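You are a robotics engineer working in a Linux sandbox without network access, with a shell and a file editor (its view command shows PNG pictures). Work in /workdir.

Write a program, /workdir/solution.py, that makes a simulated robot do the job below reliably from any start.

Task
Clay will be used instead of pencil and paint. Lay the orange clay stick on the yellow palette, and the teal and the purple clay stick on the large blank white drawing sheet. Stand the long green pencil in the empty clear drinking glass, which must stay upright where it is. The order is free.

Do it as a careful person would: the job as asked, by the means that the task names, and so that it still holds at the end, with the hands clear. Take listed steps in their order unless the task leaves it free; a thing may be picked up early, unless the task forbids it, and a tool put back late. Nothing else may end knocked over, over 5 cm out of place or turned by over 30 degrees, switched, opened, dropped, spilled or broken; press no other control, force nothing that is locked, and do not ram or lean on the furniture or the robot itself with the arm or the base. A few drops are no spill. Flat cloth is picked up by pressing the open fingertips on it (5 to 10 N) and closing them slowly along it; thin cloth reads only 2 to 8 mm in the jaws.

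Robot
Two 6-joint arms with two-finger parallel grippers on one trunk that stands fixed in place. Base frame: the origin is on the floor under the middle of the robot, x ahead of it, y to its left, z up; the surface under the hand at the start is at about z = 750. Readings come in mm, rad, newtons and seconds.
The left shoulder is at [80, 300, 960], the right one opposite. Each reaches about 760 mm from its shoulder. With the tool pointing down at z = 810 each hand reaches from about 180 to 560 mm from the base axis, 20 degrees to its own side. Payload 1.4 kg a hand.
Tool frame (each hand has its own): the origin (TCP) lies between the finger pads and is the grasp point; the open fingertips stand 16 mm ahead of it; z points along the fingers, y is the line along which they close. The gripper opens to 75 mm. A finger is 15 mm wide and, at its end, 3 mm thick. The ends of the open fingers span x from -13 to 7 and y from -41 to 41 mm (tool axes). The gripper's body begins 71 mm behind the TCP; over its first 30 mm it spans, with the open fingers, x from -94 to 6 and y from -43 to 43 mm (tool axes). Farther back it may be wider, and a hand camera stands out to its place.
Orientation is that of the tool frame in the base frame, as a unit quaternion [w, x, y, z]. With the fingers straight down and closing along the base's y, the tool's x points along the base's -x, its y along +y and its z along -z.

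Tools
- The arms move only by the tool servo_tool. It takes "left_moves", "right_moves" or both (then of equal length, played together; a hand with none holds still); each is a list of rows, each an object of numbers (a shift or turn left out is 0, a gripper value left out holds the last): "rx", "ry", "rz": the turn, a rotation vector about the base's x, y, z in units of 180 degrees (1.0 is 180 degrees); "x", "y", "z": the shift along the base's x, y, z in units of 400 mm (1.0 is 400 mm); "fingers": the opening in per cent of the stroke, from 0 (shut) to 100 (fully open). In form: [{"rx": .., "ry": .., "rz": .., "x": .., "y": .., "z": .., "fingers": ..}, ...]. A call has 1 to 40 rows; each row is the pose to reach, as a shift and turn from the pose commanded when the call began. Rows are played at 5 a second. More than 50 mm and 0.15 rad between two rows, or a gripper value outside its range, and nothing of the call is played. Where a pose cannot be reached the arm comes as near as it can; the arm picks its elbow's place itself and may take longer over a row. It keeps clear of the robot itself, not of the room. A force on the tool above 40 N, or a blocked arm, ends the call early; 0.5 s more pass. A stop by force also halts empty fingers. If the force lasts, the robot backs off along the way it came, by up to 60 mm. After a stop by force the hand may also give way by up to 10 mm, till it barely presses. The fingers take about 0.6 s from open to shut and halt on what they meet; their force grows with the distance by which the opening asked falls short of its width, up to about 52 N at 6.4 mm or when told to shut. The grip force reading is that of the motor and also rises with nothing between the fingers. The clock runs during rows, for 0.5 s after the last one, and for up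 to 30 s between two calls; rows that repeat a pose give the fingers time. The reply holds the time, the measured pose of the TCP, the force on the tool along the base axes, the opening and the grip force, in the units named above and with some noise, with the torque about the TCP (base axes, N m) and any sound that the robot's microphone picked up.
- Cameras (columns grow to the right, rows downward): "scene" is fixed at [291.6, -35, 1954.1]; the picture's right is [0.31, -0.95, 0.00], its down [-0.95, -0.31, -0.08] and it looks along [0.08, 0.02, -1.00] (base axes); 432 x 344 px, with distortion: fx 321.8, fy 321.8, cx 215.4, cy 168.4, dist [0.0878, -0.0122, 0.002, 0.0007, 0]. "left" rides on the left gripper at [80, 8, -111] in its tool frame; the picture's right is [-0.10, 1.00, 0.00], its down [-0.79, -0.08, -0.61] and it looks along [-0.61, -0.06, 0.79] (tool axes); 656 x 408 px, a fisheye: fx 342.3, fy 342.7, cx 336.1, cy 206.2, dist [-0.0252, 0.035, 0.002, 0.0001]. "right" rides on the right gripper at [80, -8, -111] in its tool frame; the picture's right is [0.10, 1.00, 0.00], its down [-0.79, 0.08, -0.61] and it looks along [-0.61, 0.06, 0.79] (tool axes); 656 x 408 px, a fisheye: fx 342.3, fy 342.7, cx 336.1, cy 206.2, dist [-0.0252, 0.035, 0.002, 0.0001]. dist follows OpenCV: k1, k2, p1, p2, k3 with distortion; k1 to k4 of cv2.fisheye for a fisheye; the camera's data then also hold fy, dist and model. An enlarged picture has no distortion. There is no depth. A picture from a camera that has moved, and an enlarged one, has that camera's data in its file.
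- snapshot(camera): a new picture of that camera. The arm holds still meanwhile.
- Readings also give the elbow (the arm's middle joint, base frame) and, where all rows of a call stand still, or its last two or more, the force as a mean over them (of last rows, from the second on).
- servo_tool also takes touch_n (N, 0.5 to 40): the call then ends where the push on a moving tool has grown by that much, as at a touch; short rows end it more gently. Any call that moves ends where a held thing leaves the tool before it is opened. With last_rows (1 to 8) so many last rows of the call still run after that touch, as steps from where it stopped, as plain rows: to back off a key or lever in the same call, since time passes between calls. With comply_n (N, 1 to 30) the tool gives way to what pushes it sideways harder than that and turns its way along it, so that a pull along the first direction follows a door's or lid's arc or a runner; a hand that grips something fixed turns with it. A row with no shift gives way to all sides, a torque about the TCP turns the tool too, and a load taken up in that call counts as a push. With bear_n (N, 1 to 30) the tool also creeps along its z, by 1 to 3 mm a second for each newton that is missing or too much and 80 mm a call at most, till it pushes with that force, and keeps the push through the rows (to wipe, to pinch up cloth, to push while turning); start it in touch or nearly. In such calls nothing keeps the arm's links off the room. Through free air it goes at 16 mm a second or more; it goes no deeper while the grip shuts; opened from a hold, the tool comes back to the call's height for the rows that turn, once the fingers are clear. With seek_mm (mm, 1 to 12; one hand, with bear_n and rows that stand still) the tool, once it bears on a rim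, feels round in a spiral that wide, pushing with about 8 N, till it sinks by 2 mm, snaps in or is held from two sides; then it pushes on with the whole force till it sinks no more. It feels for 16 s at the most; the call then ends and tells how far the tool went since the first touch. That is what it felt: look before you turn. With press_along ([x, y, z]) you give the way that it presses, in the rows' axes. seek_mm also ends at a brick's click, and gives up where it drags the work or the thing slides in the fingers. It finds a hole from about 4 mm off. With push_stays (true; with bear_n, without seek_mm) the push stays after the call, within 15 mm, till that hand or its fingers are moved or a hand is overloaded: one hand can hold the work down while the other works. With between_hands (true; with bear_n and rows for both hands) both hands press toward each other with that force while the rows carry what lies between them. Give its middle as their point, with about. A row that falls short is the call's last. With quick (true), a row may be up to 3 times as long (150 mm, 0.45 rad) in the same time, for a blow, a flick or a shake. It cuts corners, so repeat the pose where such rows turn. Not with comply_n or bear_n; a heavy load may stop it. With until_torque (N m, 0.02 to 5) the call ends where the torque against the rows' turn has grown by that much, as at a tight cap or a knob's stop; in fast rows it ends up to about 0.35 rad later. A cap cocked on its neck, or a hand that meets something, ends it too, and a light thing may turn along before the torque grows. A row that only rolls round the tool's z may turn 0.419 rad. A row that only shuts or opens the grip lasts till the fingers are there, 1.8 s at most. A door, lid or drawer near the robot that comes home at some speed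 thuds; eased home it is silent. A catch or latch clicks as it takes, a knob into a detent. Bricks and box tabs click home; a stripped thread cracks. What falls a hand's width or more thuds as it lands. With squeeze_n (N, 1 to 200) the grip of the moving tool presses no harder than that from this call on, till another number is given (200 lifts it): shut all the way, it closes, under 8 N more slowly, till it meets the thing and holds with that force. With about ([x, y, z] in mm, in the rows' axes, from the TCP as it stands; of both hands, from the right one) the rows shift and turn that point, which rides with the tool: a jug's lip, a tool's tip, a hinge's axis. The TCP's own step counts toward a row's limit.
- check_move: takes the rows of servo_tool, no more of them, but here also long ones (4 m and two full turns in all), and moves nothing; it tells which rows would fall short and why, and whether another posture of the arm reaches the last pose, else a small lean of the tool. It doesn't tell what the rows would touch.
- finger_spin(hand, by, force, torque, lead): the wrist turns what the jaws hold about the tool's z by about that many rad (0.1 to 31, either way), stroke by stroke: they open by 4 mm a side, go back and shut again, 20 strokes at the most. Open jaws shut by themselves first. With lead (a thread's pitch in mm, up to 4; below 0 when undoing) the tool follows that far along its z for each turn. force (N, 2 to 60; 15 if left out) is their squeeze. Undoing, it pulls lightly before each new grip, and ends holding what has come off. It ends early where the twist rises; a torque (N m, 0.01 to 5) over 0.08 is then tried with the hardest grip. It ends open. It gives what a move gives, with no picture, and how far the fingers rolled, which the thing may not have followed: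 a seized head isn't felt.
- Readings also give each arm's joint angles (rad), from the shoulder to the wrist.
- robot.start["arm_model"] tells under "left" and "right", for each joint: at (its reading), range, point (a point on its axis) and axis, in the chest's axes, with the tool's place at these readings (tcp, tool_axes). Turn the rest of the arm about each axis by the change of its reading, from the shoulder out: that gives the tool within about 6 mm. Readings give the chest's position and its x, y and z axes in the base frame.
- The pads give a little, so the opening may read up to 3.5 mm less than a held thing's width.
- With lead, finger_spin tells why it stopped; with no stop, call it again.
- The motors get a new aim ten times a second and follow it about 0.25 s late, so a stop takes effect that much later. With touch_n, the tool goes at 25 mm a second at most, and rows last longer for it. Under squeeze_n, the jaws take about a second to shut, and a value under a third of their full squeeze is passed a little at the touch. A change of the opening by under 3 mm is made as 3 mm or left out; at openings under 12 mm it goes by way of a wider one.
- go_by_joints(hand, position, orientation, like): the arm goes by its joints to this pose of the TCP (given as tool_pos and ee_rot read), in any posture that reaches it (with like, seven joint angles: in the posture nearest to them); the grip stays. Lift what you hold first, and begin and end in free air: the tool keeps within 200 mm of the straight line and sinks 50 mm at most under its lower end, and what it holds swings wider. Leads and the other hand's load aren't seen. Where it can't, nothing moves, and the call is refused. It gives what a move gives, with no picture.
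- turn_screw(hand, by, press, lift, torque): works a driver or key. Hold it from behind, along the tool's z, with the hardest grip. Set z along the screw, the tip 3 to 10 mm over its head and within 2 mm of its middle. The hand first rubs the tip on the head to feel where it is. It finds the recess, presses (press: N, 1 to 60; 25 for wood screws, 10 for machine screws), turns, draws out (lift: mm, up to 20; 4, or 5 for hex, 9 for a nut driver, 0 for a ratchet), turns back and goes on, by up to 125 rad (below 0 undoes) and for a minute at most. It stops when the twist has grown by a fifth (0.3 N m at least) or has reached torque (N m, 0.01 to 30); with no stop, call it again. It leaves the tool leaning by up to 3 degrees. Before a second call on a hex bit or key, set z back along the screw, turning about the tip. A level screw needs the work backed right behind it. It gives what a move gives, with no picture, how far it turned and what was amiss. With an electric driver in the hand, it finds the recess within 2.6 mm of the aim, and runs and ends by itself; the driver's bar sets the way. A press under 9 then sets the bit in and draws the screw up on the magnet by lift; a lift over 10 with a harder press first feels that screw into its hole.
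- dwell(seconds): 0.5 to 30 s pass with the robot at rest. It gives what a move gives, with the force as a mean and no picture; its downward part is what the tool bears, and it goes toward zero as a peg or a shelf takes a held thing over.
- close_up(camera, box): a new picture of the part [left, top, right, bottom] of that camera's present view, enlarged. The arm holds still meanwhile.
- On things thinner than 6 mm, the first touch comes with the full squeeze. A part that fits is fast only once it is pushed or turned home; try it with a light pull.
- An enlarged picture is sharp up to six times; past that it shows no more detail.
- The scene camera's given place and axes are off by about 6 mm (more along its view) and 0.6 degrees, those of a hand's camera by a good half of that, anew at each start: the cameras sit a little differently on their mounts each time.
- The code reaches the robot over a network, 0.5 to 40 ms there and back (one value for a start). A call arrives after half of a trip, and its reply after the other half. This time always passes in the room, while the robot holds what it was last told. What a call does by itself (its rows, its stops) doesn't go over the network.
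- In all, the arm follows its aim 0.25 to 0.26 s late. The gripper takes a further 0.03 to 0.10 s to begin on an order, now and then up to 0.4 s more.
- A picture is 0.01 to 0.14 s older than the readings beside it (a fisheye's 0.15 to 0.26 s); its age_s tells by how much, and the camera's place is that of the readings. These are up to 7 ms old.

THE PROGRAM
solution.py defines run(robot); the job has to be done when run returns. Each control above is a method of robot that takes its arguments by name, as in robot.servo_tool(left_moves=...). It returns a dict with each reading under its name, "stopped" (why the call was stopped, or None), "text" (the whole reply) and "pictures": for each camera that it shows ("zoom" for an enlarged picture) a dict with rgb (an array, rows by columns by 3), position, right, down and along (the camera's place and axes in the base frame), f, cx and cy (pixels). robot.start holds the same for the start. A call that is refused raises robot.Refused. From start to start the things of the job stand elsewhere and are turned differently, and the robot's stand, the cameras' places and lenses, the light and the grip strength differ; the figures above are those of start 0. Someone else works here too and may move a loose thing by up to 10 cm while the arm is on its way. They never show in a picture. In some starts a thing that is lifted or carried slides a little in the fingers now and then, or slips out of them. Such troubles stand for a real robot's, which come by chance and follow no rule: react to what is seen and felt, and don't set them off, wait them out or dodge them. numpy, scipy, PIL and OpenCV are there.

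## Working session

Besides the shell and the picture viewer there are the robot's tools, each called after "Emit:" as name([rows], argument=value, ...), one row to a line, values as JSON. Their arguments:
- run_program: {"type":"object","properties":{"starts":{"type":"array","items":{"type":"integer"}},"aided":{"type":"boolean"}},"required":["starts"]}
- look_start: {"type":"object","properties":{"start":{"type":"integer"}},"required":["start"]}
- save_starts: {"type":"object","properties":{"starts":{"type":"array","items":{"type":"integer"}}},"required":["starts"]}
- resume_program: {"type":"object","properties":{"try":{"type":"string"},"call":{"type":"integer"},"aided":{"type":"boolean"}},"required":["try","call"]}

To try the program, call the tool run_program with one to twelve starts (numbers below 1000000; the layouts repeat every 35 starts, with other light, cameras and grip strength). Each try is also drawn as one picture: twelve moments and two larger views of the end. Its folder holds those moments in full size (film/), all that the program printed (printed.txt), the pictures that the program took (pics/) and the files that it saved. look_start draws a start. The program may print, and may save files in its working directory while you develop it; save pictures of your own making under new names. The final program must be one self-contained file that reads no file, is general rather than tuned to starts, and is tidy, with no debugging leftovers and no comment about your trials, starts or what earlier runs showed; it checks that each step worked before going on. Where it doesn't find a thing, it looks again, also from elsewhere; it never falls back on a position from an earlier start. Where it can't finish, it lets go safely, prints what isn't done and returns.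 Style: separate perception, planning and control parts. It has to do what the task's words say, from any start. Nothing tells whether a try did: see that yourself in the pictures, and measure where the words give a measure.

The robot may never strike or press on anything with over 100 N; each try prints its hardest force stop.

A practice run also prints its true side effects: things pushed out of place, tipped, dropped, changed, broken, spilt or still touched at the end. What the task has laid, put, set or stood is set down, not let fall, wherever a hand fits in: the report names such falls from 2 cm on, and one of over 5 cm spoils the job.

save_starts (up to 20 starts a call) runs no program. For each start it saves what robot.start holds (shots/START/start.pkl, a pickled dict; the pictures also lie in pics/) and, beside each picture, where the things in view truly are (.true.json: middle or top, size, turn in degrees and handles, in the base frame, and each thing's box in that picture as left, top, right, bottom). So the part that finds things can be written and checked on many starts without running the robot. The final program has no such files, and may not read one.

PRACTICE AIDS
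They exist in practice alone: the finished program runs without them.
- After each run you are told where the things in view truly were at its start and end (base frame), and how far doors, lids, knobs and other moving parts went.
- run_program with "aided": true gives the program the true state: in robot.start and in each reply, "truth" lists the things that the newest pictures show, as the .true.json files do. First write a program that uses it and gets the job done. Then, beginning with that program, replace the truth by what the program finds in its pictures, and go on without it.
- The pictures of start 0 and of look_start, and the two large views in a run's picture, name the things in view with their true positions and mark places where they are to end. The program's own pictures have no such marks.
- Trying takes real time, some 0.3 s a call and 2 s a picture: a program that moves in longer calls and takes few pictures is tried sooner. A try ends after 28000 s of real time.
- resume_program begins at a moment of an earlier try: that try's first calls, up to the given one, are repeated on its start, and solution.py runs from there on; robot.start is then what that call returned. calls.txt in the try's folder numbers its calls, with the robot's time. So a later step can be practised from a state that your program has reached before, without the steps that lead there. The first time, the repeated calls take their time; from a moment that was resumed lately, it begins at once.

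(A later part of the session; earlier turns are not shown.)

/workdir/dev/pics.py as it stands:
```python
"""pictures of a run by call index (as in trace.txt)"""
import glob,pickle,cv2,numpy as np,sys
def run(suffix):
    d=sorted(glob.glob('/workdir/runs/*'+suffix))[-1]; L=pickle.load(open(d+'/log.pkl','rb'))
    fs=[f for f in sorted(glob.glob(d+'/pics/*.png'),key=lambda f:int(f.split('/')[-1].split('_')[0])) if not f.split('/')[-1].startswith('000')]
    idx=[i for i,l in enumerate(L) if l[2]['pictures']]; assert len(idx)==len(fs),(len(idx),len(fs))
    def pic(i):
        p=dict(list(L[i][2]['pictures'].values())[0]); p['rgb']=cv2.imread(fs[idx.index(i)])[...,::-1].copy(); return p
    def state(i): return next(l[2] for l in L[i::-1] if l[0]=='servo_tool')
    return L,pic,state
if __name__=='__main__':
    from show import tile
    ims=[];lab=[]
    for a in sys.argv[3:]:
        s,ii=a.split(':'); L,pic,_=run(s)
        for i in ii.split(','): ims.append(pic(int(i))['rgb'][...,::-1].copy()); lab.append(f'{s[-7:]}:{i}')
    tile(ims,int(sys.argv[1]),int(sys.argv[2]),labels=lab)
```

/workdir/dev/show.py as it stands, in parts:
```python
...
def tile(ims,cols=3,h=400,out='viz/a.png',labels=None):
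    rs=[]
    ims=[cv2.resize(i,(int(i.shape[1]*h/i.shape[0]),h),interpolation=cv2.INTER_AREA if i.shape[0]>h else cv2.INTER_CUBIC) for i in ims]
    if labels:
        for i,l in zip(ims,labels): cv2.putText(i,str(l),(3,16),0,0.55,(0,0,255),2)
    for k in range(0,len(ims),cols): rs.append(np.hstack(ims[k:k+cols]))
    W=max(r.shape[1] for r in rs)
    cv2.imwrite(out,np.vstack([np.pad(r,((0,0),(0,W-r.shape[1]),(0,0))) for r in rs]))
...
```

```bash
cd /workdir && cat src/21_planning.py
```

```text
# ---------------------------------------------------------------- planning: grips, goals and routes

MAST = Vessel(np.array([0.0, 0.0, PLATE[1, 2]]), 40.0, 1000.0)
OWN_LANE, NEAR_THINGS = 430.0, 270.0
LOW_CLUTTER = 20.0
CARRY_HEIGHT = 40.0
HIGH_HOVER, LOW_HOVER = 70.0, 14.0
PENCIL_SLIDE, PENCIL_RELEASE = PENCIL_SIZE[0] / 2 - 32.0, 50.0
STICK_SLIDES = (0.0, -8.0, 8.0, -15.0, 15.0, -20.0, 20.0, -24.0, 24.0)
STICK_YAWS = np.radians([0, -14, 14, -28, 28])
GRIP_PITCHES = np.radians([0, -12, -24, 12, 22, 32, 40])
GRIP_ROLLS = np.radians([0, -7, 7, -13, 13])
# The room between each finger and the bar, and what so little room costs.
FINGER_MARGINS = ((13.0, 0.0), (9.0, 0.7), (6.0, 2.0))
SEAT_LEANS = np.radians([0, -6, 6, -11, 11])
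ABOVE_RIM, ARRIVAL = 32.0, 15.0 * UP
PARK_HEIGHT = 985.0
LEAST_SLACK = 0.05
SHARES = np.linspace(0, 1, 25)[:, None]


def shortfall(value, good, bad, weight=1.0):
    """A cost that is zero at good and beyond, rises to the weight at bad, and is infinite past that."""
    return np.where(value < bad, np.inf, weight * (np.maximum(good - value, 0) / (good - bad)) ** 2)


def sight_gaps(camera, points, centres, radii):
    """For each point, by how much its line of sight to the camera misses the balls."""
    rays = unit(camera - points)[..., None, :, :]
    offsets = centres[..., None, :] - points[..., None, :, :]
    along = np.maximum((offsets * rays).sum(-1, keepdims=True), 0)
    return (norm(offsets - along * rays) - radii[:, None]).min(-2)


def tool_rotation(azimuth, pitch=0.0, roll=0.0):
    """Fingers down and the hand's camera behind them, seen along the azimuth; pitch tips the fingers forward."""
    return turn_about("z", azimuth) @ turn_about("x", roll) @ turn_about("y", -pitch) @ TOOL_DOWN


def hover(pose, distance):
    """A little higher, and drawn back along the fingers."""
    return pose.shifted(12 * UP - distance * pose.R[..., 2])


def withdrawal(pose):
    """The poses by which the hand leaves a pencil that stands in the glass: up from the rim, and then back."""
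    return pose.shifted(25 * UP), pose.shifted(35 * UP - 75 * unit(pose.R[..., 2] * LEVEL))


@dataclass(frozen=True)
class Grip:
    """How the fingers take a bar that lies flat; the hand's camera is on the side away from the bar's axis.

    Roll and yaw keep the hand off an obstacle; the closing fingers then square the bar.
    """
    slide: float
    pitch: float
    roll: float = 0.0
    yaw: float = 0.0
    margin: float = 0.0

    def __getitem__(self, index):
        return Grip(self.slide[index], self.pitch[index], self.roll[index], self.yaw[index], self.margin[index])

    @property
    def squared(self):
        return Grip(self.slide, self.pitch)

    def opening(self, size):
        return size[1] / np.cos(self.yaw) + 22 * abs(np.tan(self.yaw)) + 2 * self.margin

    def pose(self, centre, azimuth, surface):
        """The pose with the fingertips level with the surface."""
        R = tool_rotation(azimuth + self.yaw, self.pitch, self.roll)
        p = (centre + np.asarray(self.slide)[..., None] * heading(azimuth) - R @ PINCH) * LEVEL
        return Pose(p + (surface - (R[..., 2, :] @ FINGERTIP.T).min(-1))[..., None] * UP, R)

    def load(self, size):
        """The bar in the tool frame once the fingers have squared it, its axis pointing to the longer end."""
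        bar = Bar(size[2] / 2 * UP, heading(0.0 if self.slide < 0 else np.pi), size)
        return bar.in_tool(self.squared.pose(np.zeros(3), np.array(0.0), 0.0))


@dataclass(frozen=True)
class Pick:
    cost: float
    colour: str
    hand: str
    bar: Bar
    grip: Grip
    surface: float
    clearance: float

    @property
    def pose(self):
        return self.grip.pose(self.bar.centre, azimuth_of(self.bar.axis), self.surface)

    @property
    def opening(self):
        return self.grip.opening(self.bar.size)

    @property
    def kind(self):
        return self.colour, self.hand, round(self.grip.pitch, 2)

    def taken_at(self, pose):
        return replace(self, grip=replace(self.grip, slide=(pose.to_base(PINCH) - self.bar.centre) @ self.bar.axis))

    def brought_onto(self, surface, camera):
        """The pick that lies on that surface, and in the same direction from the camera."""
        point = self.bar.at(self.grip.slide)
        shift = onto_plane(camera, point, surface + self.bar.size[2] / 2) - point
        return replace(self, bar=self.bar.shifted(shift), surface=surface)

    def is_met_at(self, pose):
        """Whether fingers at that pose stand on both sides of the right part of the bar."""
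        miss = pose.to_base(PINCH) - self.pose.to_base(PINCH)
        return (abs(miss @ self.bar.axis) < (6.0 if abs(self.grip.slide) > 12 else 10.0)
                and abs(miss @ np.cross(UP, self.bar.axis)) < max(self.grip.margin - 3, 3.5) and -14 < miss[2] < 7)


@dataclass(frozen=True)
class Insertion:
    """How a held pencil goes into the glass: the hand's turn round it, and its lean as a rotation vector.

    Above the glass, swing and tilt are added to these; they fade as the pencil sinks.
    """
    azimuth: np.ndarray
    lean: np.ndarray
    swing: np.ndarray = 0.0
    tilt: np.ndarray = 0.0

    def __getitem__(self, index):
        return Insertion(self.azimuth[index], self.lean[index], self.swing[index], self.tilt[index])

    def pose(self, load, glass, share):
        """The hand's pose at that share of the way from above the rim to the glass's floor."""
        depth = share * (ABOVE_RIM + glass.height - GLASS_FLOOR) - ABOVE_RIM
        lean, across = self.lean + (1 - share) * self.tilt, unit(np.cross(load.axis, [0.0, 1.0, 0.0]))
        R = (turn(lean) @ tool_rotation(self.azimuth + (1 - share) * self.swing)
             @ np.array([np.cross(across, load.axis), across, load.axis]))
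        low_end = glass.rim - depth * UP - np.cross(lean, 0.4 * max(depth, 0) * UP)
        return Pose(low_end - R @ load.at(load.size[0] / 2), R)


@dataclass(frozen=True)
class Goal:
    cost: float
    pose: Pose


def cheapest(costs, poses):
    return Goal(costs.min(), poses[costs.argmin()]) if len(costs) and np.isfinite(costs.min()) else None


class Planner:
    """Plans for one arm while the other stands still. Till the glass is found, all below its height is solid."""

    def __init__(self, arm, other_balls, camera, scene):
        self.arm, self.other_balls, self.camera, self.scene = arm, other_balls, camera, scene
        self.vessels, self.landmarks = [MAST, *scene.vessels()], scene.landmarks()
        self.floor = TABLE_Z + LOW_CLUTTER + (0.0 if scene.glass else GLASS_HEIGHT)

    def clearance(self, centres, radii):
        """From tall things, from the robot itself, and from the unknown space away from the job."""
        gaps = [vessel.distance(centres) for vessel in self.vessels] + [box_distance(centres, PLATE) + 8]
        gaps += [norm(centres - centre) - radius for centre, radius in zip(*self.other_balls)]
        known = [OWN_LANE - abs(centres[..., 1])] + [NEAR_THINGS - norm((centres - point)[..., :2])
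                                                     for point in self.landmarks]
        return (np.min([*gaps, np.max(known, 0)], 0) - radii).min(-1)

    def clearance_at(self, poses, in_tool, wanted=True):
        """The clearance at each of the wanted poses; those out of reach have none."""
        result = np.zeros(len(poses.p))
        reached = (self.arm.reach(poses) > 0) & wanted
        if reached.any():
            result[reached] = self.clearance(*self.arm.balls(self.arm.posture(poses[reached]), in_tool))
        return result

    def reach_cost(self, *poses):
        return shortfall(np.min([self.arm.reach(pose) for pose in poses], 0), 0.4, LEAST_SLACK, 5)

    def picks(self, colour):
        """Ways to take that bar, the cheapest first, one for each pitch and end."""
        bar, palette, picks = self.scene.bars[colour], self.scene.areas.get("palette"), {}
        surface = palette.z if palette and palette.margin(bar.centre) > 0 else TABLE_Z
        for side, yaw in product((bar, replace(bar, axis=-bar.axis)), [0.0] if colour == "green" else STICK_YAWS):
            for margin, margin_cost in FINGER_MARGINS:
                slides = [PENCIL_SLIDE, -PENCIL_SLIDE] if colour == "green" else STICK_SLIDES
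                grips = Grip(*combinations(slides, GRIP_PITCHES, GRIP_ROLLS, [yaw], [margin]))
                costs, clearance = self.grip_costs(colour, side, grips, surface)
                for i in np.flatnonzero(np.isfinite(costs)):
                    kind = (grips.pitch[i], grips.slide[i] if colour == "green" else 0)
                    if kind not in picks or costs[i] + margin_cost < picks[kind].cost:
                        picks[kind] = Pick(costs[i] + margin_cost, colour, self.arm.hand, side, grips[i], surface,
                                           clearance[i])
        return sorted(picks.values(), key=lambda pick: pick.cost)

    def grip_costs(self, colour, bar, grips, surface):
        """Costs and clearances of grips that share one opening."""
        poses, opening = grips.pose(bar.centre, azimuth_of(bar.axis), surface), grips[0].opening(bar.size)
        costs = (self.reach_cost(poses, hover(poses, HIGH_HOVER), poses.shifted(CARRY_HEIGHT * UP))
                 + (grips.pitch / 0.6) ** 2 + (grips.yaw / 0.25) ** 2)
        costs += (grips.roll / 0.06) ** 2 if colour == "green" else (grips.roll / 0.09) ** 2 + (grips.slide / 16) ** 2
        tips = [poses.to_base([x, side * (gap / 2 + 2), 16])
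                for x, side, gap in product((-13, -3, 7), (-1, 1), (opening, bar.size[1]))]
        costs += shortfall(np.maximum(self.scene.gap_to_others(np.array(tips), colour).min(0), -4), 12, -4, 12)
        if grips.yaw[0]:
            ends = [poses.to_base(PINCH) + (end - grips.slide)[:, None] * heading(azimuth_of(bar.axis) + grips.yaw)
                    for end in np.linspace(-0.5, 0.5, 3) * bar.size[0]]
            room = np.min([vessel.distance(np.array(ends)).min(0) for vessel in self.vessels], 0) - bar.size[1] / 2
            costs += shortfall(room, 15, 3, 3)
        open_to, balls = np.isfinite(costs), self.arm.hand_balls(opening)
        clearance = np.minimum(self.clearance_at(poses, balls, open_to),
                               self.clearance_at(hover(poses, LOW_HOVER), balls, open_to))
        arriving = self.clearance_at(hover(poses, HIGH_HOVER), self.arm.hand_balls(opening + 20), clearance > 4)
        return costs + shortfall(clearance, 50, 4, 14) + shortfall(arriving, 60, 12, 7), clearance

    def spot(self, pick, area):
        """The pose at which the picked bar lies on the area, well inside it and apart from other things."""
        colour, grip, size, coming_from = pick.colour, pick.grip, pick.bar.size, pick.pose
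        centres = area.deep_points(18, max(area.depth.max() - 70, 35))
        index, azimuth = combinations(np.arange(len(centres)), np.radians(np.arange(0, 360, 15)))
        poses = grip.squared.pose(centres[index], azimuth, area.z)
        outline = centres[index] + np.linspace(-0.5, 0.5, 5)[:, None, None] * size[0] * heading(azimuth)
        others = [bar.distance(outline).min(0) for other, bar in self.scene.bars.items() if other != colour]
        if area.z == TABLE_Z:
            others.append(-self.scene.clutter.margin(outline).max(0))
        costs = (self.reach_cost(poses, poses.shifted(CARRY_HEIGHT * UP))
                 + shortfall(area.margin(outline).min(0), 70, 20, 6) + sum(shortfall(gap, 50, 22, 5) for gap in others)
                 + norm(poses.p - coming_from.p) / 400 + norm(poses.turn_from(coming_from)) / 4)
        best = np.argsort(costs)[:300]
        clearance = self.clearance_at(poses[best], self.arm.hand_balls(size[1] + 18))
        return cheapest(costs[best] + shortfall(clearance, 60, 20, 8), poses[best])

    def sight_cost(self, poses, load):
        """What speaks against these poses if the scene camera is to show the pencil's low end and the rim."""
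        centres, radii = self.arm.balls(self.arm.posture(poses), self.arm.hand_balls(load.size[1]))
        low_green = poses.to_base(load.at(PENCIL_GREEN / 2))[:, None]
        end_gap = sight_gaps(self.camera, low_green, centres, radii)[:, 0]
        rim_seen = (sight_gaps(self.camera, self.scene.glass.rim_points(12), centres, radii) > 14).mean(-1)
        return shortfall(end_gap, 32, 13, 5) + shortfall(rim_seen, 0.8, 0.0, 4)

    def seats(self, load):
        """The ways to hold a pencil that stands on the glass's floor, and their costs."""
        azimuth, *lean = combinations(np.radians(np.arange(0, 360, 7.5)), *[SEAT_LEANS] * 2, [0.0])
        seats = Insertion(azimuth, np.stack(lean, -1))
        seated = seats.pose(load, self.scene.glass, 1.0)
        raised, drawn_back = withdrawal(seated)
        costs = self.reach_cost(seated, raised, drawn_back) + shortfall(-norm(seats.lean), 0.0, -0.23, 8)
        for poses, least in ((seated, 2), (drawn_back, 8)):
            clearance = self.clearance_at(poses, self.arm.hand_balls(PENCIL_RELEASE), np.isfinite(costs))
            costs += shortfall(clearance, 35, least, 4)
        return seats, costs

    def insertions(self, load):
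        """Pairs of cost and way to bring the pencil into the glass, the cheapest first."""
        glass, (seats, costs) = self.scene.glass, self.seats(load)
        index, swing, *tilt = combinations(np.argsort(costs)[:80], np.radians([0, -15, 15]),
                                           *[np.radians([0, -10, 10, -20, 20])] * 2, [0.0])
        ways = Insertion(seats.azimuth[index], seats.lean[index], swing, np.stack(tilt, -1))
        above = ways.pose(load, glass, 0.0)
        costs = (costs[index] + self.reach_cost(above, above.shifted(ARRIVAL), ways.pose(load, glass, 0.5))
                 + (norm(ways.tilt) / 0.22) ** 2 + (swing / 0.3) ** 2)
        best = np.argsort(costs)[:600]
        ways, above = ways[best], above[best]
        costs = (costs[best] + self.sight_cost(above, load)
                 + shortfall(self.clearance_at(above, self.arm.hand_balls(0.0)), 50, 20, 3))
        return [(costs[i], ways[i]) for i in np.argsort(costs) if np.isfinite(costs[i])]

    def finish_cost(self, pick):
        """What it costs to bring the bar to its goal after this pick."""
        if not self.scene.has(GOALS[pick.colour]):
            return np.inf
        if pick.colour == "green":
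            return min((cost for cost, _ in self.insertions(pick.grip.load(pick.bar.size))), default=np.inf)
        spot = self.spot(pick, self.scene.areas[GOALS[pick.colour]])
        return spot.cost if spot else np.inf

    def best_pick(self, colour, handicap, to_beat):
        """The pick that is cheapest together with what follows it and with its handicap."""
        best = None
        picks = [replace(pick, cost=pick.cost + handicap(pick)) for pick in self.picks(colour)]
        for pick in sorted(picks, key=lambda pick: pick.cost):
            if pick.cost >= to_beat:
                break
            cost = pick.cost + self.finish_cost(pick)
            if cost < to_beat:
                best, to_beat = replace(pick, cost=cost), cost
        return best

    def parking_poses(self, radii):
        radius, azimuth = combinations(radii, np.radians(np.arange(-80, 81, 16)))
        return Pose(self.arm.base + radius[:, None] * heading(azimuth) + PARK_HEIGHT * UP, tool_rotation(azimuth))

    def hiding(self, poses, points):
        """The share of the points that the arm hides from the scene camera."""
        return (sight_gaps(self.camera, points, *self.arm.balls(self.arm.posture(poses), HAND_HULL)) < 12).mean(-1)

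    def way_to_park(self, start, points, in_tool):
        """The route to a drawn-in pose that hides few of the points; none if the arm is as well off where it is."""
        poses = self.parking_poses([150.0, 210.0])
        hiding = self.hiding(poses, points)
        costs = (40 * hiding + abs(self.arm.posture(poses)[:, 0]) / 3 + self.reach_cost(poses) / 5
                 + shortfall(self.clearance_at(poses, in_tool), 50, 22, 3))
        parked = start.p[2] > PARK_HEIGHT - 25 and norm((start.p - self.arm.base) * LEVEL) < 230
        for i in np.argsort(costs)[:min(6, np.isfinite(costs).sum())]:
            if parked and self.hiding(start, points) <= hiding[i]:
                break
            legs = self.route(start, poses[i], in_tool)
            if legs:
                return legs
        return []

    def lookout(self, point, earlier):
        """A pose from which the hand's camera shows that point beyond the fingertips, unlike the earlier poses."""
        distance, *degrees = combinations([420, 360, 300], range(0, 360, 15), range(-20, 51, 10), range(-20, 21, 10))
        R = tool_rotation(*np.radians(degrees))
        rays = R @ CLEAR_RAY
        poses = Pose(point - distance[:, None] * rays - R @ HAND_CAMERA, R)
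        likeness = [(R[:, :, 1] @ pose.R[:, 1]) ** 2 for pose in earlier]
        costs = (self.reach_cost(poses) / 2 + shortfall(-rays[:, 2], 1.0, 0.7, 6) + (R[:, 2, 1] / 0.3) ** 2
                 + (420 - distance) / 35 + sum(3 * like + 3 * like ** 6 for like in likeness))
        clearance = self.clearance_at(poses, self.arm.hand_balls(FULL_OPENING), np.isfinite(costs))
        return cheapest(costs + shortfall(clearance, 70, 30, 4), poses)

    def plain_routes(self, start, goal):
        """Routes of three legs: up, across and down."""
        first, last = self.arm.posture(start), self.arm.posture(goal)
        swept = self.arm.pose(first + (last - first) * SHARES)
        way = goal.p - start.p
        inward = unit((self.arm.base - (start.p + goal.p) / 2) * LEVEL)
        sideways = np.cross(UP, unit(way * LEVEL))
        bulges = [np.zeros(3)] + [size * sideways for size in (60, -60, 130, -130)] + [90 * inward, 180 * inward]
        heights = [0.0] + [z for z in (830, 880, 940, 1000, 1060, 1120) if z > min(start.p[2], goal.p[2]) + 15]
        for line, bulge, height in product((start.p + way * SHARES, swept.p), bulges, heights):
            up, down = (max(height - end.p[2], 0) * UP for end in (start, goal))
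            across = line + up + (down - up) * SHARES + np.sin(np.pi * SHARES) * bulge
            yield [start.shifted(up * SHARES[::4]), Pose(across, swept.R), goal.shifted(down * SHARES[::-4])]

    def bent_routes(self, start, goal):
        """Routes on which each joint swings out in its own way."""
        first, last = self.arm.posture(start), self.arm.posture(goal)
        waves = np.sin(np.pi * SHARES * [1, 2]) * [0.35, 0.12]
        for sizes in np.random.default_rng(0).normal(size=(1500, 2, len(first))):
            yield [self.arm.pose(first + (last - first) * SHARES + waves @ sizes)]

    def route(self, start, goal, in_tool, lift_cost=0.0):
        """Legs of poses that lead clear of everything, or None."""
        for routes in (self.plain_routes, self.bent_routes):
            options, best = [], (np.inf, None)
            for legs in routes(start, goal):
                path = Pose.joined(*legs)
                lift = path.p[:, 2].max() - max(start.p[2], goal.p[2])
                options.append((norm(np.diff(path.p, axis=0)).sum() + lift_cost * lift, path, legs))
            for cost, path, legs in sorted(options, key=lambda option: option[0]):
                if cost < best[0]:
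                    best = min(best, (cost + self.route_risk(path, in_tool), legs), key=lambda option: option[0])
            if best[1]:
                return best[1]
        return None

    def route_risk(self, poses, in_tool):
        """A cost, in mm of way, for coming near to things; infinite if the poses can't be followed."""
        slack, posture = self.arm.reach(poses), self.arm.posture(poses)
        if slack.min() < min(LEAST_SLACK, slack[0] - 0.01) or abs(np.diff(posture, axis=0)).max() > 0.5:
            return np.inf
        centres, radii = self.arm.balls(posture, in_tool)
        clearance = self.clearance(centres, radii)
        height = (centres[..., 2] - radii).min(-1) - self.floor
        limits = ((clearance, 20), (height, 12), (self.arm.own_clearance(centres, radii), 12))
        if any(gap.min() < min(least, gap[0] - 3, gap[-1] - 3) for gap, least in limits):
            return np.inf
        lacks = np.maximum([(55 - clearance) / 15, (0.2 - slack) / 0.1, (16 - height) / 5], 0)
        return (lacks ** 2).sum(0)[1:] @ norm(np.diff(centres, axis=0)).max(-1)
```

```bash
cd /workdir && cat src/20_arm.py | head -60; ls runs | tail -20; sed -n 175,225p runs/025_start249685/calls.txt | cut -c1-220
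```

```text
# ---------------------------------------------------------------- planning: the arm

# Cuts through a finger in the tool frame: z, lowest x, highest x, thickness.
FINGER_SECTIONS = ((16, -13, 7, 3), (0, -22, 7, 7), (-16, -34, 8, 12), (-32, -46, 8, 18), (-46, -86, 9, 25),
                   (-60, -88, 10, 30))
FINGERTIP = np.array([[-13.0, 0.0, 16.0], [7.0, 0.0, 16.0]])
PINCH = np.array([-3.0, 0.0, 11.0])
# The hand's camera, and the middle of the part of its view that the fingers leave free.
HAND_CAMERA, CLEAR_RAY = np.array([80.0, 0.0, -111.0]), np.array([-0.36, 0.0, 0.933])
# Balls along the arm: link, share of its length, radius.
ARM_BALLS = ([(0, share, 45) for share in (0.4, 0.6, 0.8)] + [(1, 0.0, 55)]
             + [(1, share, 42) for share in (0.2, 0.4, 0.6, 0.8)]
             + [(2, 0.0, 48), (2, 0.5, 45), (3, 0.0, 38), (3, 0.5, 36), (3, 1.0, 36)])
# A few balls (x, y, z, radius) that enclose the whole hand.
HAND_HULL = np.array([[-10, 0, -15, 58], [-44, 0, -70, 85], [-44, 0, -130, 45], [20, 0, -125, 30], [80, 0, -122, 35]])


class Arm:
    """Kinematics and shape of one arm.

    A posture holds the azimuth, the upper arm's dip, the elbow's bend and the wrist's pitch, swing and roll.
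    Points in the arm's vertical plane are complex numbers: radius + 1j * height.
    """

    def __init__(self, start, hand):
        model = start["arm_model"][hand]
        used = [i for i, (low, high) in enumerate(model["range"]) if high > low]
        chest = np.array(start["chest axes"]).T
        joints = np.array(model["point"])[used] @ chest.T + start["chest position"]
        axes = np.array(model["axis"])[used] @ chest.T
        tool = Pose(chest @ model["tcp"] + start["chest position"], chest @ np.array(model["tool_axes"]).T)
        self.hand = hand
        self.side = 1.0 if hand == "left" else -1.0
        self.base = joints[0] * LEVEL
        self.wrist = tool.to_tool(joints[5] + axes[5] * ((joints[4] - joints[5]) @ axes[5]))
        azimuth, wrist, pitch, _, _ = self._wrist_angles(tool)
        self.shoulder, elbow, knuckle = (joints[1:4] - self.base) @ heading(azimuth) + 1j * joints[1:4, 2]
        self.upper, self.fore = abs(elbow - self.shoulder), abs(knuckle - elbow)
        self.link = (wrist - knuckle) * np.exp(-1j * pitch)
        signs = np.sign([axes[0, 2], 1, 1, 1, -axes[4] @ tool.R[:, 0], axes[5] @ tool.R[:, 2]])
        travel = np.array(model["range"])[used] - np.array(model["at"])[used, None]
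        self.limits = np.sort(self._solve(tool)[0][:, None] + signs[:, None] * travel)

    def _wrist_angles(self, pose):
        wrist = pose.to_base(self.wrist) - self.base
        azimuth = azimuth_of(wrist)
        out, fingers = heading(azimuth), pose.R[..., 2]
        swing = np.arcsin(np.clip((fingers * np.cross(UP, out)).sum(-1), -1, 1))
        pitch = np.arctan2((fingers * out).sum(-1), -fingers[..., 2])
        hinge = out * np.cos(pitch)[..., None] + UP * np.sin(pitch)[..., None]
        roll = np.arctan2((hinge * pose.R[..., 1]).sum(-1), -(hinge * pose.R[..., 0]).sum(-1))
        return azimuth, norm(wrist[..., :2]) + 1j * wrist[..., 2], pitch, swing, roll

    def _solve(self, pose):
        azimuth, wrist, pitch, swing, roll = self._wrist_angles(pose)
        span = wrist - self.link * np.exp(1j * pitch) - self.shoulder
        cosine = (abs(span) ** 2 - self.upper ** 2 - self.fore ** 2) / (2 * self.upper * self.fore)
        bend = np.arccos(np.clip(cosine, -1, 1))
023_start617577
023_start646705
023_start79038
023_start810333
024_start268911
024_start392071
024_start79038
025_start104681
025_start249685
025_start351555
025_start493813
025_start496106
025_start60008
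025_start75339
025_start811557
025_start814292
025_start820534
025_start95599
025_start98482
026_start249685
175 193.4 s servo_tool
176 193.4 s snapshot
177 194.6 s servo_tool
178 195.4 s servo_tool
179 196.1 s servo_tool
180 196.8 s servo_tool
181 197.6 s servo_tool
182 198.3 s servo_tool
183 199.0 s servo_tool
184 199.7 s servo_tool
185 200.4 s servo_tool
186 201.1 s servo_tool
187 201.1 s snapshot
188 204.2 s servo_tool
189 204.9 s servo_tool
190 206.6 s servo_tool
191 208.6 s dwell
192 209.9 s servo_tool
193 212.2 s servo_tool
194 212.2 s close_up
195 212.2 s close_up
196 212.3 s close_up
197 212.3 s close_up
198 212.3 s close_up
199 221.0 s servo_tool
200 221.0 s snapshot
201 225.9 s servo_tool
202 230.4 s servo_tool
203 230.4 s snapshot
204 238.7 s servo_tool
205 238.7 s snapshot
206 243.5 s servo_tool
207 250.2 s servo_tool
208 250.2 s snapshot
209 253.5 s servo_tool
210 253.5 s snapshot
211 257.2 s servo_tool
212 262.2 s servo_tool
213 262.2 s snapshot
214 267.2 s servo_tool
215 267.2 s snapshot
216 271.5 s servo_tool
217 279.3 s servo_tool
218 279.3 s snapshot
219 283.0 s servo_tool
220 286.4 s servo_tool
221 286.4 s close_up
222 286.5 s close_up
223 286.5 s close_up
224 286.5 s close_up
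225 286.6 s close_up
```

```bash
cd /workdir && cat dev/tr.py | head -50; cat dev/t_slide.py; cat dev/build.sh; ls dev; ls runs/025_start249685 runs/025_start249685/pics | head -80
```

```text
import sys,re,glob
d=sorted(glob.glob('runs/*'+sys.argv[1]))[-1]; a,b=(int(sys.argv[2]),int(sys.argv[3])) if len(sys.argv)>3 else (0,9999); dots=len(sys.argv)>4
for l in open(d+'/trace.txt'):
    l=l.rstrip()
    m=re.match(r'\s*(\d+) ',l)
    if m and not a<=int(m[1])<=b: continue
    if not dots and re.match(r'\s*\d+ +(\.\(|settle|open|rise|check_glass\(\) = $|stand_clear|fetch|set_down)',l): continue
    l=re.sub(r'sight\(\w+, Pick\(.*?surf([\d.]+)\)\) = Pick\(.*?(Bar.*?\].*?\]).*',r'sight@\1 = \2',l)
    print(l.replace(', ',',')[:200])
"""pencil grips: camera's surface vs felt surface, what it means along the pencil, and how early the glass floor was met"""
import re,glob,numpy as np
rows=[]
for d in sorted(glob.glob('runs/0*')):
    if d[5:8]<'014': continue
    try: T=open(d+'/trace.txt').read().split('\n')
    except Exception: continue
    for i,l in enumerate(T):
        if not re.match(r'\s*\d+ +grip\(',l): continue
        s=next(x for x in T[i::-1] if 'sight(' in x)
        if 'green' not in s: continue
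        f=re.findall(r'p(-?\d+) r(-?\d+) y\S+ m\d+ surf([\d.]+)',s)
        h=None
        for k in range(i+1,len(T)):
            if 'grip(' in T[k]: break
            if 'open(50.0)' in T[k] and re.search(r' = -?[\d.]+$',T[k-1]): h=float(T[k-1].split('=')[-1]); break
        rows.append((int(f[0][0]),d[6:].replace('_start',':'),round(float(f[1][2])-float(f[0][2]),1) if len(f)>1 else None,h,float(re.search(r'gap ([\d.]+)',l)[1]) if 'gap' in l else None))
for lo,hi in ((-30,25),(25,50)):
    R=[r for r in rows if lo<r[0]<hi]; a=np.array([(r[2],r[3]) for r in R if r[2] is not None and r[3] is not None])
    print('pitch',lo,hi,len(R),'cam-felt',np.percentile(a[:,0],[0,10,50,90,100]),'h',np.percentile(a[:,1],[0,10,50,90,100]),'corr',np.corrcoef(a.T)[0,1].round(2),'slope',np.polyfit(*a.T,1).round(2))
print(sorted((r[2],r[3]) for r in R if r[2] is not None and r[3] is not None)); print('gaps',sorted(r[4] for r in rows if r[4] is not None)[:8])
#!/bin/sh
cd /workdir; cat src/*.py > solution.py; [ "$1" = dev ] && cat dev/hook.py >> solution.py; python -c "import solution" && wc -l solution.py; rm -rf __pycache__
build.sh
cache_views.py
cam.py
col.py
data.py
e2.py
e3.py
e4.py
ed.py
ends.py
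exp.py
fake.py
faults.py
faults2.py
grid.py
hook.py
kin.py
lib.py
list.py
mont.py
moved.py
offs.py
pics.py
plate.py
replay.py
sat.py
show.py
t_end.py
t_fit.py
t_grip.py
t_marg.py
t_met.py
t_occ.py
t_od.py
t_pen.py
t_plan.py
t_rob.py
t_route.py
t_scene.py
t_sheet.py
t_slide.py
t_tight.py
t_touch.py
t_wd.py
tds.py
tr.py
runs/025_start249685:
calls.txt
film
film.png
pics
printed.txt
solution.py

runs/025_start249685/pics:
000_left.json
000_left.png
000_right.json
000_right.png
000_scene.json
000_scene.png
006_zoom.json
006_zoom.png
007_zoom.json
007_zoom.png
008_zoom.json
008_zoom.png
009_zoom.json
009_zoom.png
010_zoom.json
010_zoom.png
011_zoom.json
011_zoom.png
012_zoom.json
012_zoom.png
013_zoom.json
013_zoom.png
014_zoom.json
014_zoom.png
018_zoom.json
018_zoom.png
019_zoom.json
019_zoom.png
020_zoom.json
020_zoom.png
021_zoom.json
021_zoom.png
025_left.json
025_left.png
026_zoom.json
026_zoom.png
031_left.json
031_left.png
042_left.json
042_left.png
051_left.json
051_left.png
052_zoom.json
052_zoom.png
066_zoom.json
066_zoom.png
067_zoom.json
067_zoom.png
068_zoom.json
068_zoom.png
069_zoom.json
069_zoom.png
070_zoom.json
070_zoom.png
071_zoom.json
071_zoom.png
075_left.json
075_left.png
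076_zoom.json
076_zoom.png
080_left.json
080_left.png
090_left.json
090_left.png
102_left.json
102_left.png
103_zoom.json
103_zoom.png
120_zoom.json
120_zoom.png
121_zoom.json
```

```bash
cd /workdir && ls runs/026_start249685 runs/026_start249685/pics | head -40; cat runs/026_start249685/printed.txt | head; cat runs/025_start249685/printed.txt; cat dev/hook.py; cat dev/replay.py
```

```text
runs/026_start249685:
calls.txt
film
film.png
pics
printed.txt
solution.py

runs/026_start249685/pics:
218_right.json
218_right.png
223_zoom.json
223_zoom.png
226_zoom.json
226_zoom.png
{'t': 206.6, 'right_tool_pos': [342.5, -177.5, 790.4], 'right_finger_gap': 2.5, 'right_gripper_force': 20.8, 'right_wrist_force': [0.4, 0.1, -2.8]}
{'t': 208.2, 'right_tool_pos': [342.7, -177.4, 790.5], 'right_finger_gap': 2.5, 'right_gripper_force': 20.7, 'right_wrist_force': [-0.9, 0.0, -2.7]}
{'t': 209.7, 'right_tool_pos': [342.8, -177.4, 790.6], 'right_finger_gap': 2.5, 'right_gripper_force': 20.7, 'right_wrist_force': [-0.8, 0.0, -3.2]}
{'t': 211.2, 'right_tool_pos': [342.9, -177.4, 790.7], 'right_finger_gap': 2.5, 'right_gripper_force': 20.8, 'right_wrist_force': [-1.1, -0.2, -2.8]}
{'t': 212.1, 'right_tool_pos': [343.0, -176.6, 829.9], 'right_finger_gap': 2.5, 'right_gripper_force': 20.8, 'right_wrist_force': [-0.2, -0.4, -5.2]}
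{'t': 212.8, 'right_tool_pos': [342.9, -176.7, 829.8], 'right_finger_gap': 2.5, 'right_gripper_force': 20.2, 'right_wrist_force': [0.1, -0.4, -2.7]}
Looking again: the load has left the fingers.


# ---- dev hook (not in the final file)
import pickle as _pk, time as _tm, functools as _ft, traceback as _tb
_T=[]; _LOG=[]; _D=[0]
def _f(v):
    if isinstance(v,Pose):
        if v.p.ndim>1: return f"path->{_f(v[-1])}"
        z=v.R[:,2]; return f"P{np.round(v.p,1).tolist()}tilt{np.degrees(np.arccos(np.clip(-z[2],-1,1))):.0f}"
    if isinstance(v,Pick): g=v.grip; return f"Pick({v.colour},{v.hand},cost{v.cost:.1f},c{v.clearance:.0f},{_f(v.bar)},s{g.slide:.0f} p{np.degrees(g.pitch):.0f} r{np.degrees(g.roll):.0f} y{np.degrees(g.yaw):.0f} m{g.margin:.0f} surf{v.surface:.1f})"
    if isinstance(v,Bar): return f"Bar{np.round(v.centre,1).tolist()}{np.round(v.axis,2).tolist()}"
    if isinstance(v,Vessel): return f"V{np.round(v.foot[:2],1).tolist()}"
    if isinstance(v,Hand): return v.name
    if isinstance(v,Goal): return f"Goal({v.cost:.1f},{_f(v.pose)})"
    if isinstance(v,Insertion): return f"Ins(az{np.degrees(v.azimuth):.0f} lean{np.round(np.degrees(v.lean[:2]))} swing{np.degrees(v.swing):.0f} tilt{np.round(np.degrees(v.tilt[:2]))})"
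    if isinstance(v,Scene): return ' '.join([f"{k[:2]}{np.round(b.centre[:2]).tolist()}" for k,b in v.bars.items()]+[f"{k[:2]}{np.round(a.middle[:2]).tolist()}" for k,a in v.areas.items()]+[_f(v.glass),*map(_f,v.jugs),f"stands={v.pencil_stands}"])
    if isinstance(v,np.ndarray): return str(np.round(v,1).tolist()) if v.size<7 else f"arr{v.shape}"
    if isinstance(v,(float,np.floating)): return f"{v:.1f}"
    if v is None or isinstance(v,(str,int,bool,np.bool_)): return str(v)
    return type(v).__name__
def _say(s): _T.append(f"{len(_LOG):3} "+' '*_D[0]+s)
def _wrap(fn,name,after=None,skip=1):
    @_ft.wraps(fn)
    def w(*a,**k):
        _say(f"{name}({', '.join(map(_f,a[skip:]))})"); _D[0]+=1; n=len(_T)
        try: r=fn(*a,**k)
        except Trouble as e: _say(f"!! {e}"); raise
        finally: _D[0]-=1
        s=(_f(r) if r is not None else '')+(' '+after(*a) if after else '')
        if len(_T)==n: _T[-1]+=' = '+s
        elif s: _say(f" = {s}")
        return r
    return w
for _c,_ns in ((Job,'travel stand_clear search_for search_for_sheet overlook put_back sight check_glass recalibrate choose fetch set_down lay_stick stand_pencil aim_pencil wind_up nudge'),(Hand,'settle touch_down rise_to'),(Planner,'')):
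    for _n in _ns.split():
        if hasattr(_c,_n): setattr(_c,_n,_wrap(getattr(_c,_n),_n))
Job.survey=_wrap(Job.survey,'survey',lambda j:_f(j.scene))
Job.measure_pencil=_wrap(Job.measure_pencil,'measure',lambda j,h:f"{_f(h.load)} low {_f(h.load.in_base(h.pose).at(93.5))} {_f(j.scene.glass)}")
Hand.grip=_wrap(Hand.grip,'grip',lambda h,l:f"gap {h.gap} F {h.link.readings[h.name+'_gripper_force']}")
Hand.set_opening=_wrap(Hand.set_opening,'open',lambda h,l:f"gap {h.gap}")
Hand.follow=_wrap(Hand.follow,'.',lambda h,p,*a:f"err{_f(h.pose.p-np.reshape(p.p,(-1,3))[-1])} at z{h.pose.p[2]} F{h.link.readings[h.name+'_wrist_force']} gap {h.gap}")
find_pencil_end=_wrap(find_pencil_end,'find_end')
class _Proxy:
    def __init__(s,r): s._r=r; s.start=r.start; s.Refused=r.Refused
    def __getattr__(s,n):
        def call(**k):
            r=getattr(s._r,n)(**k); c={a:b for a,b in r.items() if a!='pictures'}
            c['pictures']={a:{x:y for x,y in p.items() if x!='rgb'} for a,p in (r.get('pictures') or {}).items()}
            _LOG.append((n,k,c)); return r
        return call
_run=run
def run(robot):
    t=_tm.time()
    try: _run(_Proxy(robot))
    except Exception: _T.append(_tb.format_exc()); print(_T[-1][-700:])
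    finally:
        open('trace.txt','w').write('\n'.join(_T)); _pk.dump(_LOG,open('log.pkl','wb')); print(f"calls {len(_LOG)} real {_tm.time()-t:.0f}s")
"""rebuild survey views from a run's log"""
import sys; sys.path[:0]=['/workdir','/workdir/dev']
import numpy as np,cv2,pickle
import solution as S
from pics import run
class FakeRobot:
    Refused=RuntimeError
    def __init__(s,suffix):
        s.L,s.pic,s.state=run(suffix); n=int(suffix.split('start')[1]); s.start=pickle.load(open(f'/workdir/shots/{n%35}/start.pkl','rb'))
def job(suffix,i,shift=(0,0,0)):
    r=FakeRobot(suffix); j=S.Job(r); j.link.readings=r.state(i); j.eyes.shift=np.array(shift,float); return j
def picture(j,i):
    r=j.link.robot; j.link.readings=r.state(i)
    if r.L[i][0]=='snapshot':
        r.snapshot=lambda **k:{'pictures':{k['camera']:r.pic(i)}}; return j.eyes.from_hand(j.hands[r.L[i][1]['camera']])
    r.close_up=lambda **k:{'pictures':{'zoom':r.pic(i)}}
    return j.eyes._without_arms(j.eyes._enlarge(np.array([100,100]),2.5),14)
def views(j,a,b):
    table,rims=(S.TopView.whole(z) for z in (755,882))
    for i in range(a,b):
        if j.link.robot.L[i][0]=='close_up': p=picture(j,i); table.add(p); rims.add(p)
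    return table,rims,p.position
def img(view,lo=0.,hi=1.1): return (np.clip((view.rgb*view.seen[...,None]-lo)/(hi-lo),0,1)[...,::-1]*255).astype(np.uint8)
def cached(n,M=S):
    ds,cam=pickle.load(open(f'/tmp/views/{n}.pkl','rb')); out=[]
    for d,z in zip(ds,(755,882)):
        v=M.TopView.whole(z); g=v.grid; v.__dict__.update(d); v.grid=g; out.append(v)
    return (*out,cam)
def cached_starts():
    import glob; return sorted(int(f.split('/')[-1][:-4]) for f in glob.glob('/tmp/views/*.pkl'))
```

```bash
cd /workdir && cat dev/pics.py; ls runs/025_start249685/pics | grep png | tail -32 | tr '\n' ' '
```

```text
"""pictures of a run by call index (as in trace.txt)"""
import glob,pickle,cv2,numpy as np,sys
def run(suffix):
    d=sorted(glob.glob('/workdir/runs/*'+suffix))[-1]; L=pickle.load(open(d+'/log.pkl','rb'))
    fs=[f for f in sorted(glob.glob(d+'/pics/*.png'),key=lambda f:int(f.split('/')[-1].split('_')[0])) if not f.split('/')[-1].startswith('000')]
    idx=[i for i,l in enumerate(L) if l[2]['pictures']]; assert len(idx)==len(fs),(len(idx),len(fs))
    def pic(i):
        p=dict(list(L[i][2]['pictures'].values())[0]); p['rgb']=cv2.imread(fs[idx.index(i)])[...,::-1].copy(); return p
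    def state(i): return next(l[2] for l in L[i::-1] if l[0]=='servo_tool')
    return L,pic,state
if __name__=='__main__':
    from show import tile
    ims=[];lab=[]
    for a in sys.argv[3:]:
        s,ii=a.split(':'); L,pic,_=run(s)
        for i in ii.split(','): ims.append(pic(int(i))['rgb'][...,::-1].copy()); lab.append(f'{s[-7:]}:{i}')
    tile(ims,int(sys.argv[1]),int(sys.argv[2]),labels=lab)
```

```bash
cd /workdir && python - <<'E'
import sys; sys.path[:0]=['dev']
import cv2
from show import tile
d='runs/025_start249685/pics/'
ims=[cv2.imread(d+f) for f in ('196_right.png','201_right.png','213_right.png','249_right.png')]
tile(ims,2,408,labels=['196','201','213','249'])
E
cat dev/show.py | head -20
```

```text
import sys, cv2, numpy as np
def tile(ims,cols=3,h=400,out='viz/a.png',labels=None):
    rs=[]
    ims=[cv2.resize(i,(int(i.shape[1]*h/i.shape[0]),h),interpolation=cv2.INTER_AREA if i.shape[0]>h else cv2.INTER_CUBIC) for i in ims]
    if labels:
        for i,l in zip(ims,labels): cv2.putText(i,str(l),(3,16),0,0.55,(0,0,255),2)
    for k in range(0,len(ims),cols): rs.append(np.hstack(ims[k:k+cols]))
    W=max(r.shape[1] for r in rs)
    cv2.imwrite(out,np.vstack([np.pad(r,((0,0),(0,W-r.shape[1]),(0,0))) for r in rs]))
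if __name__=='__main__':
    cols=int(sys.argv[1]); h=int(sys.argv[2]); fs=sys.argv[3:]
    tile([cv2.imread(f) for f in fs],cols,h,labels=[f.split('/')[-1][:-4] for f in fs])
```

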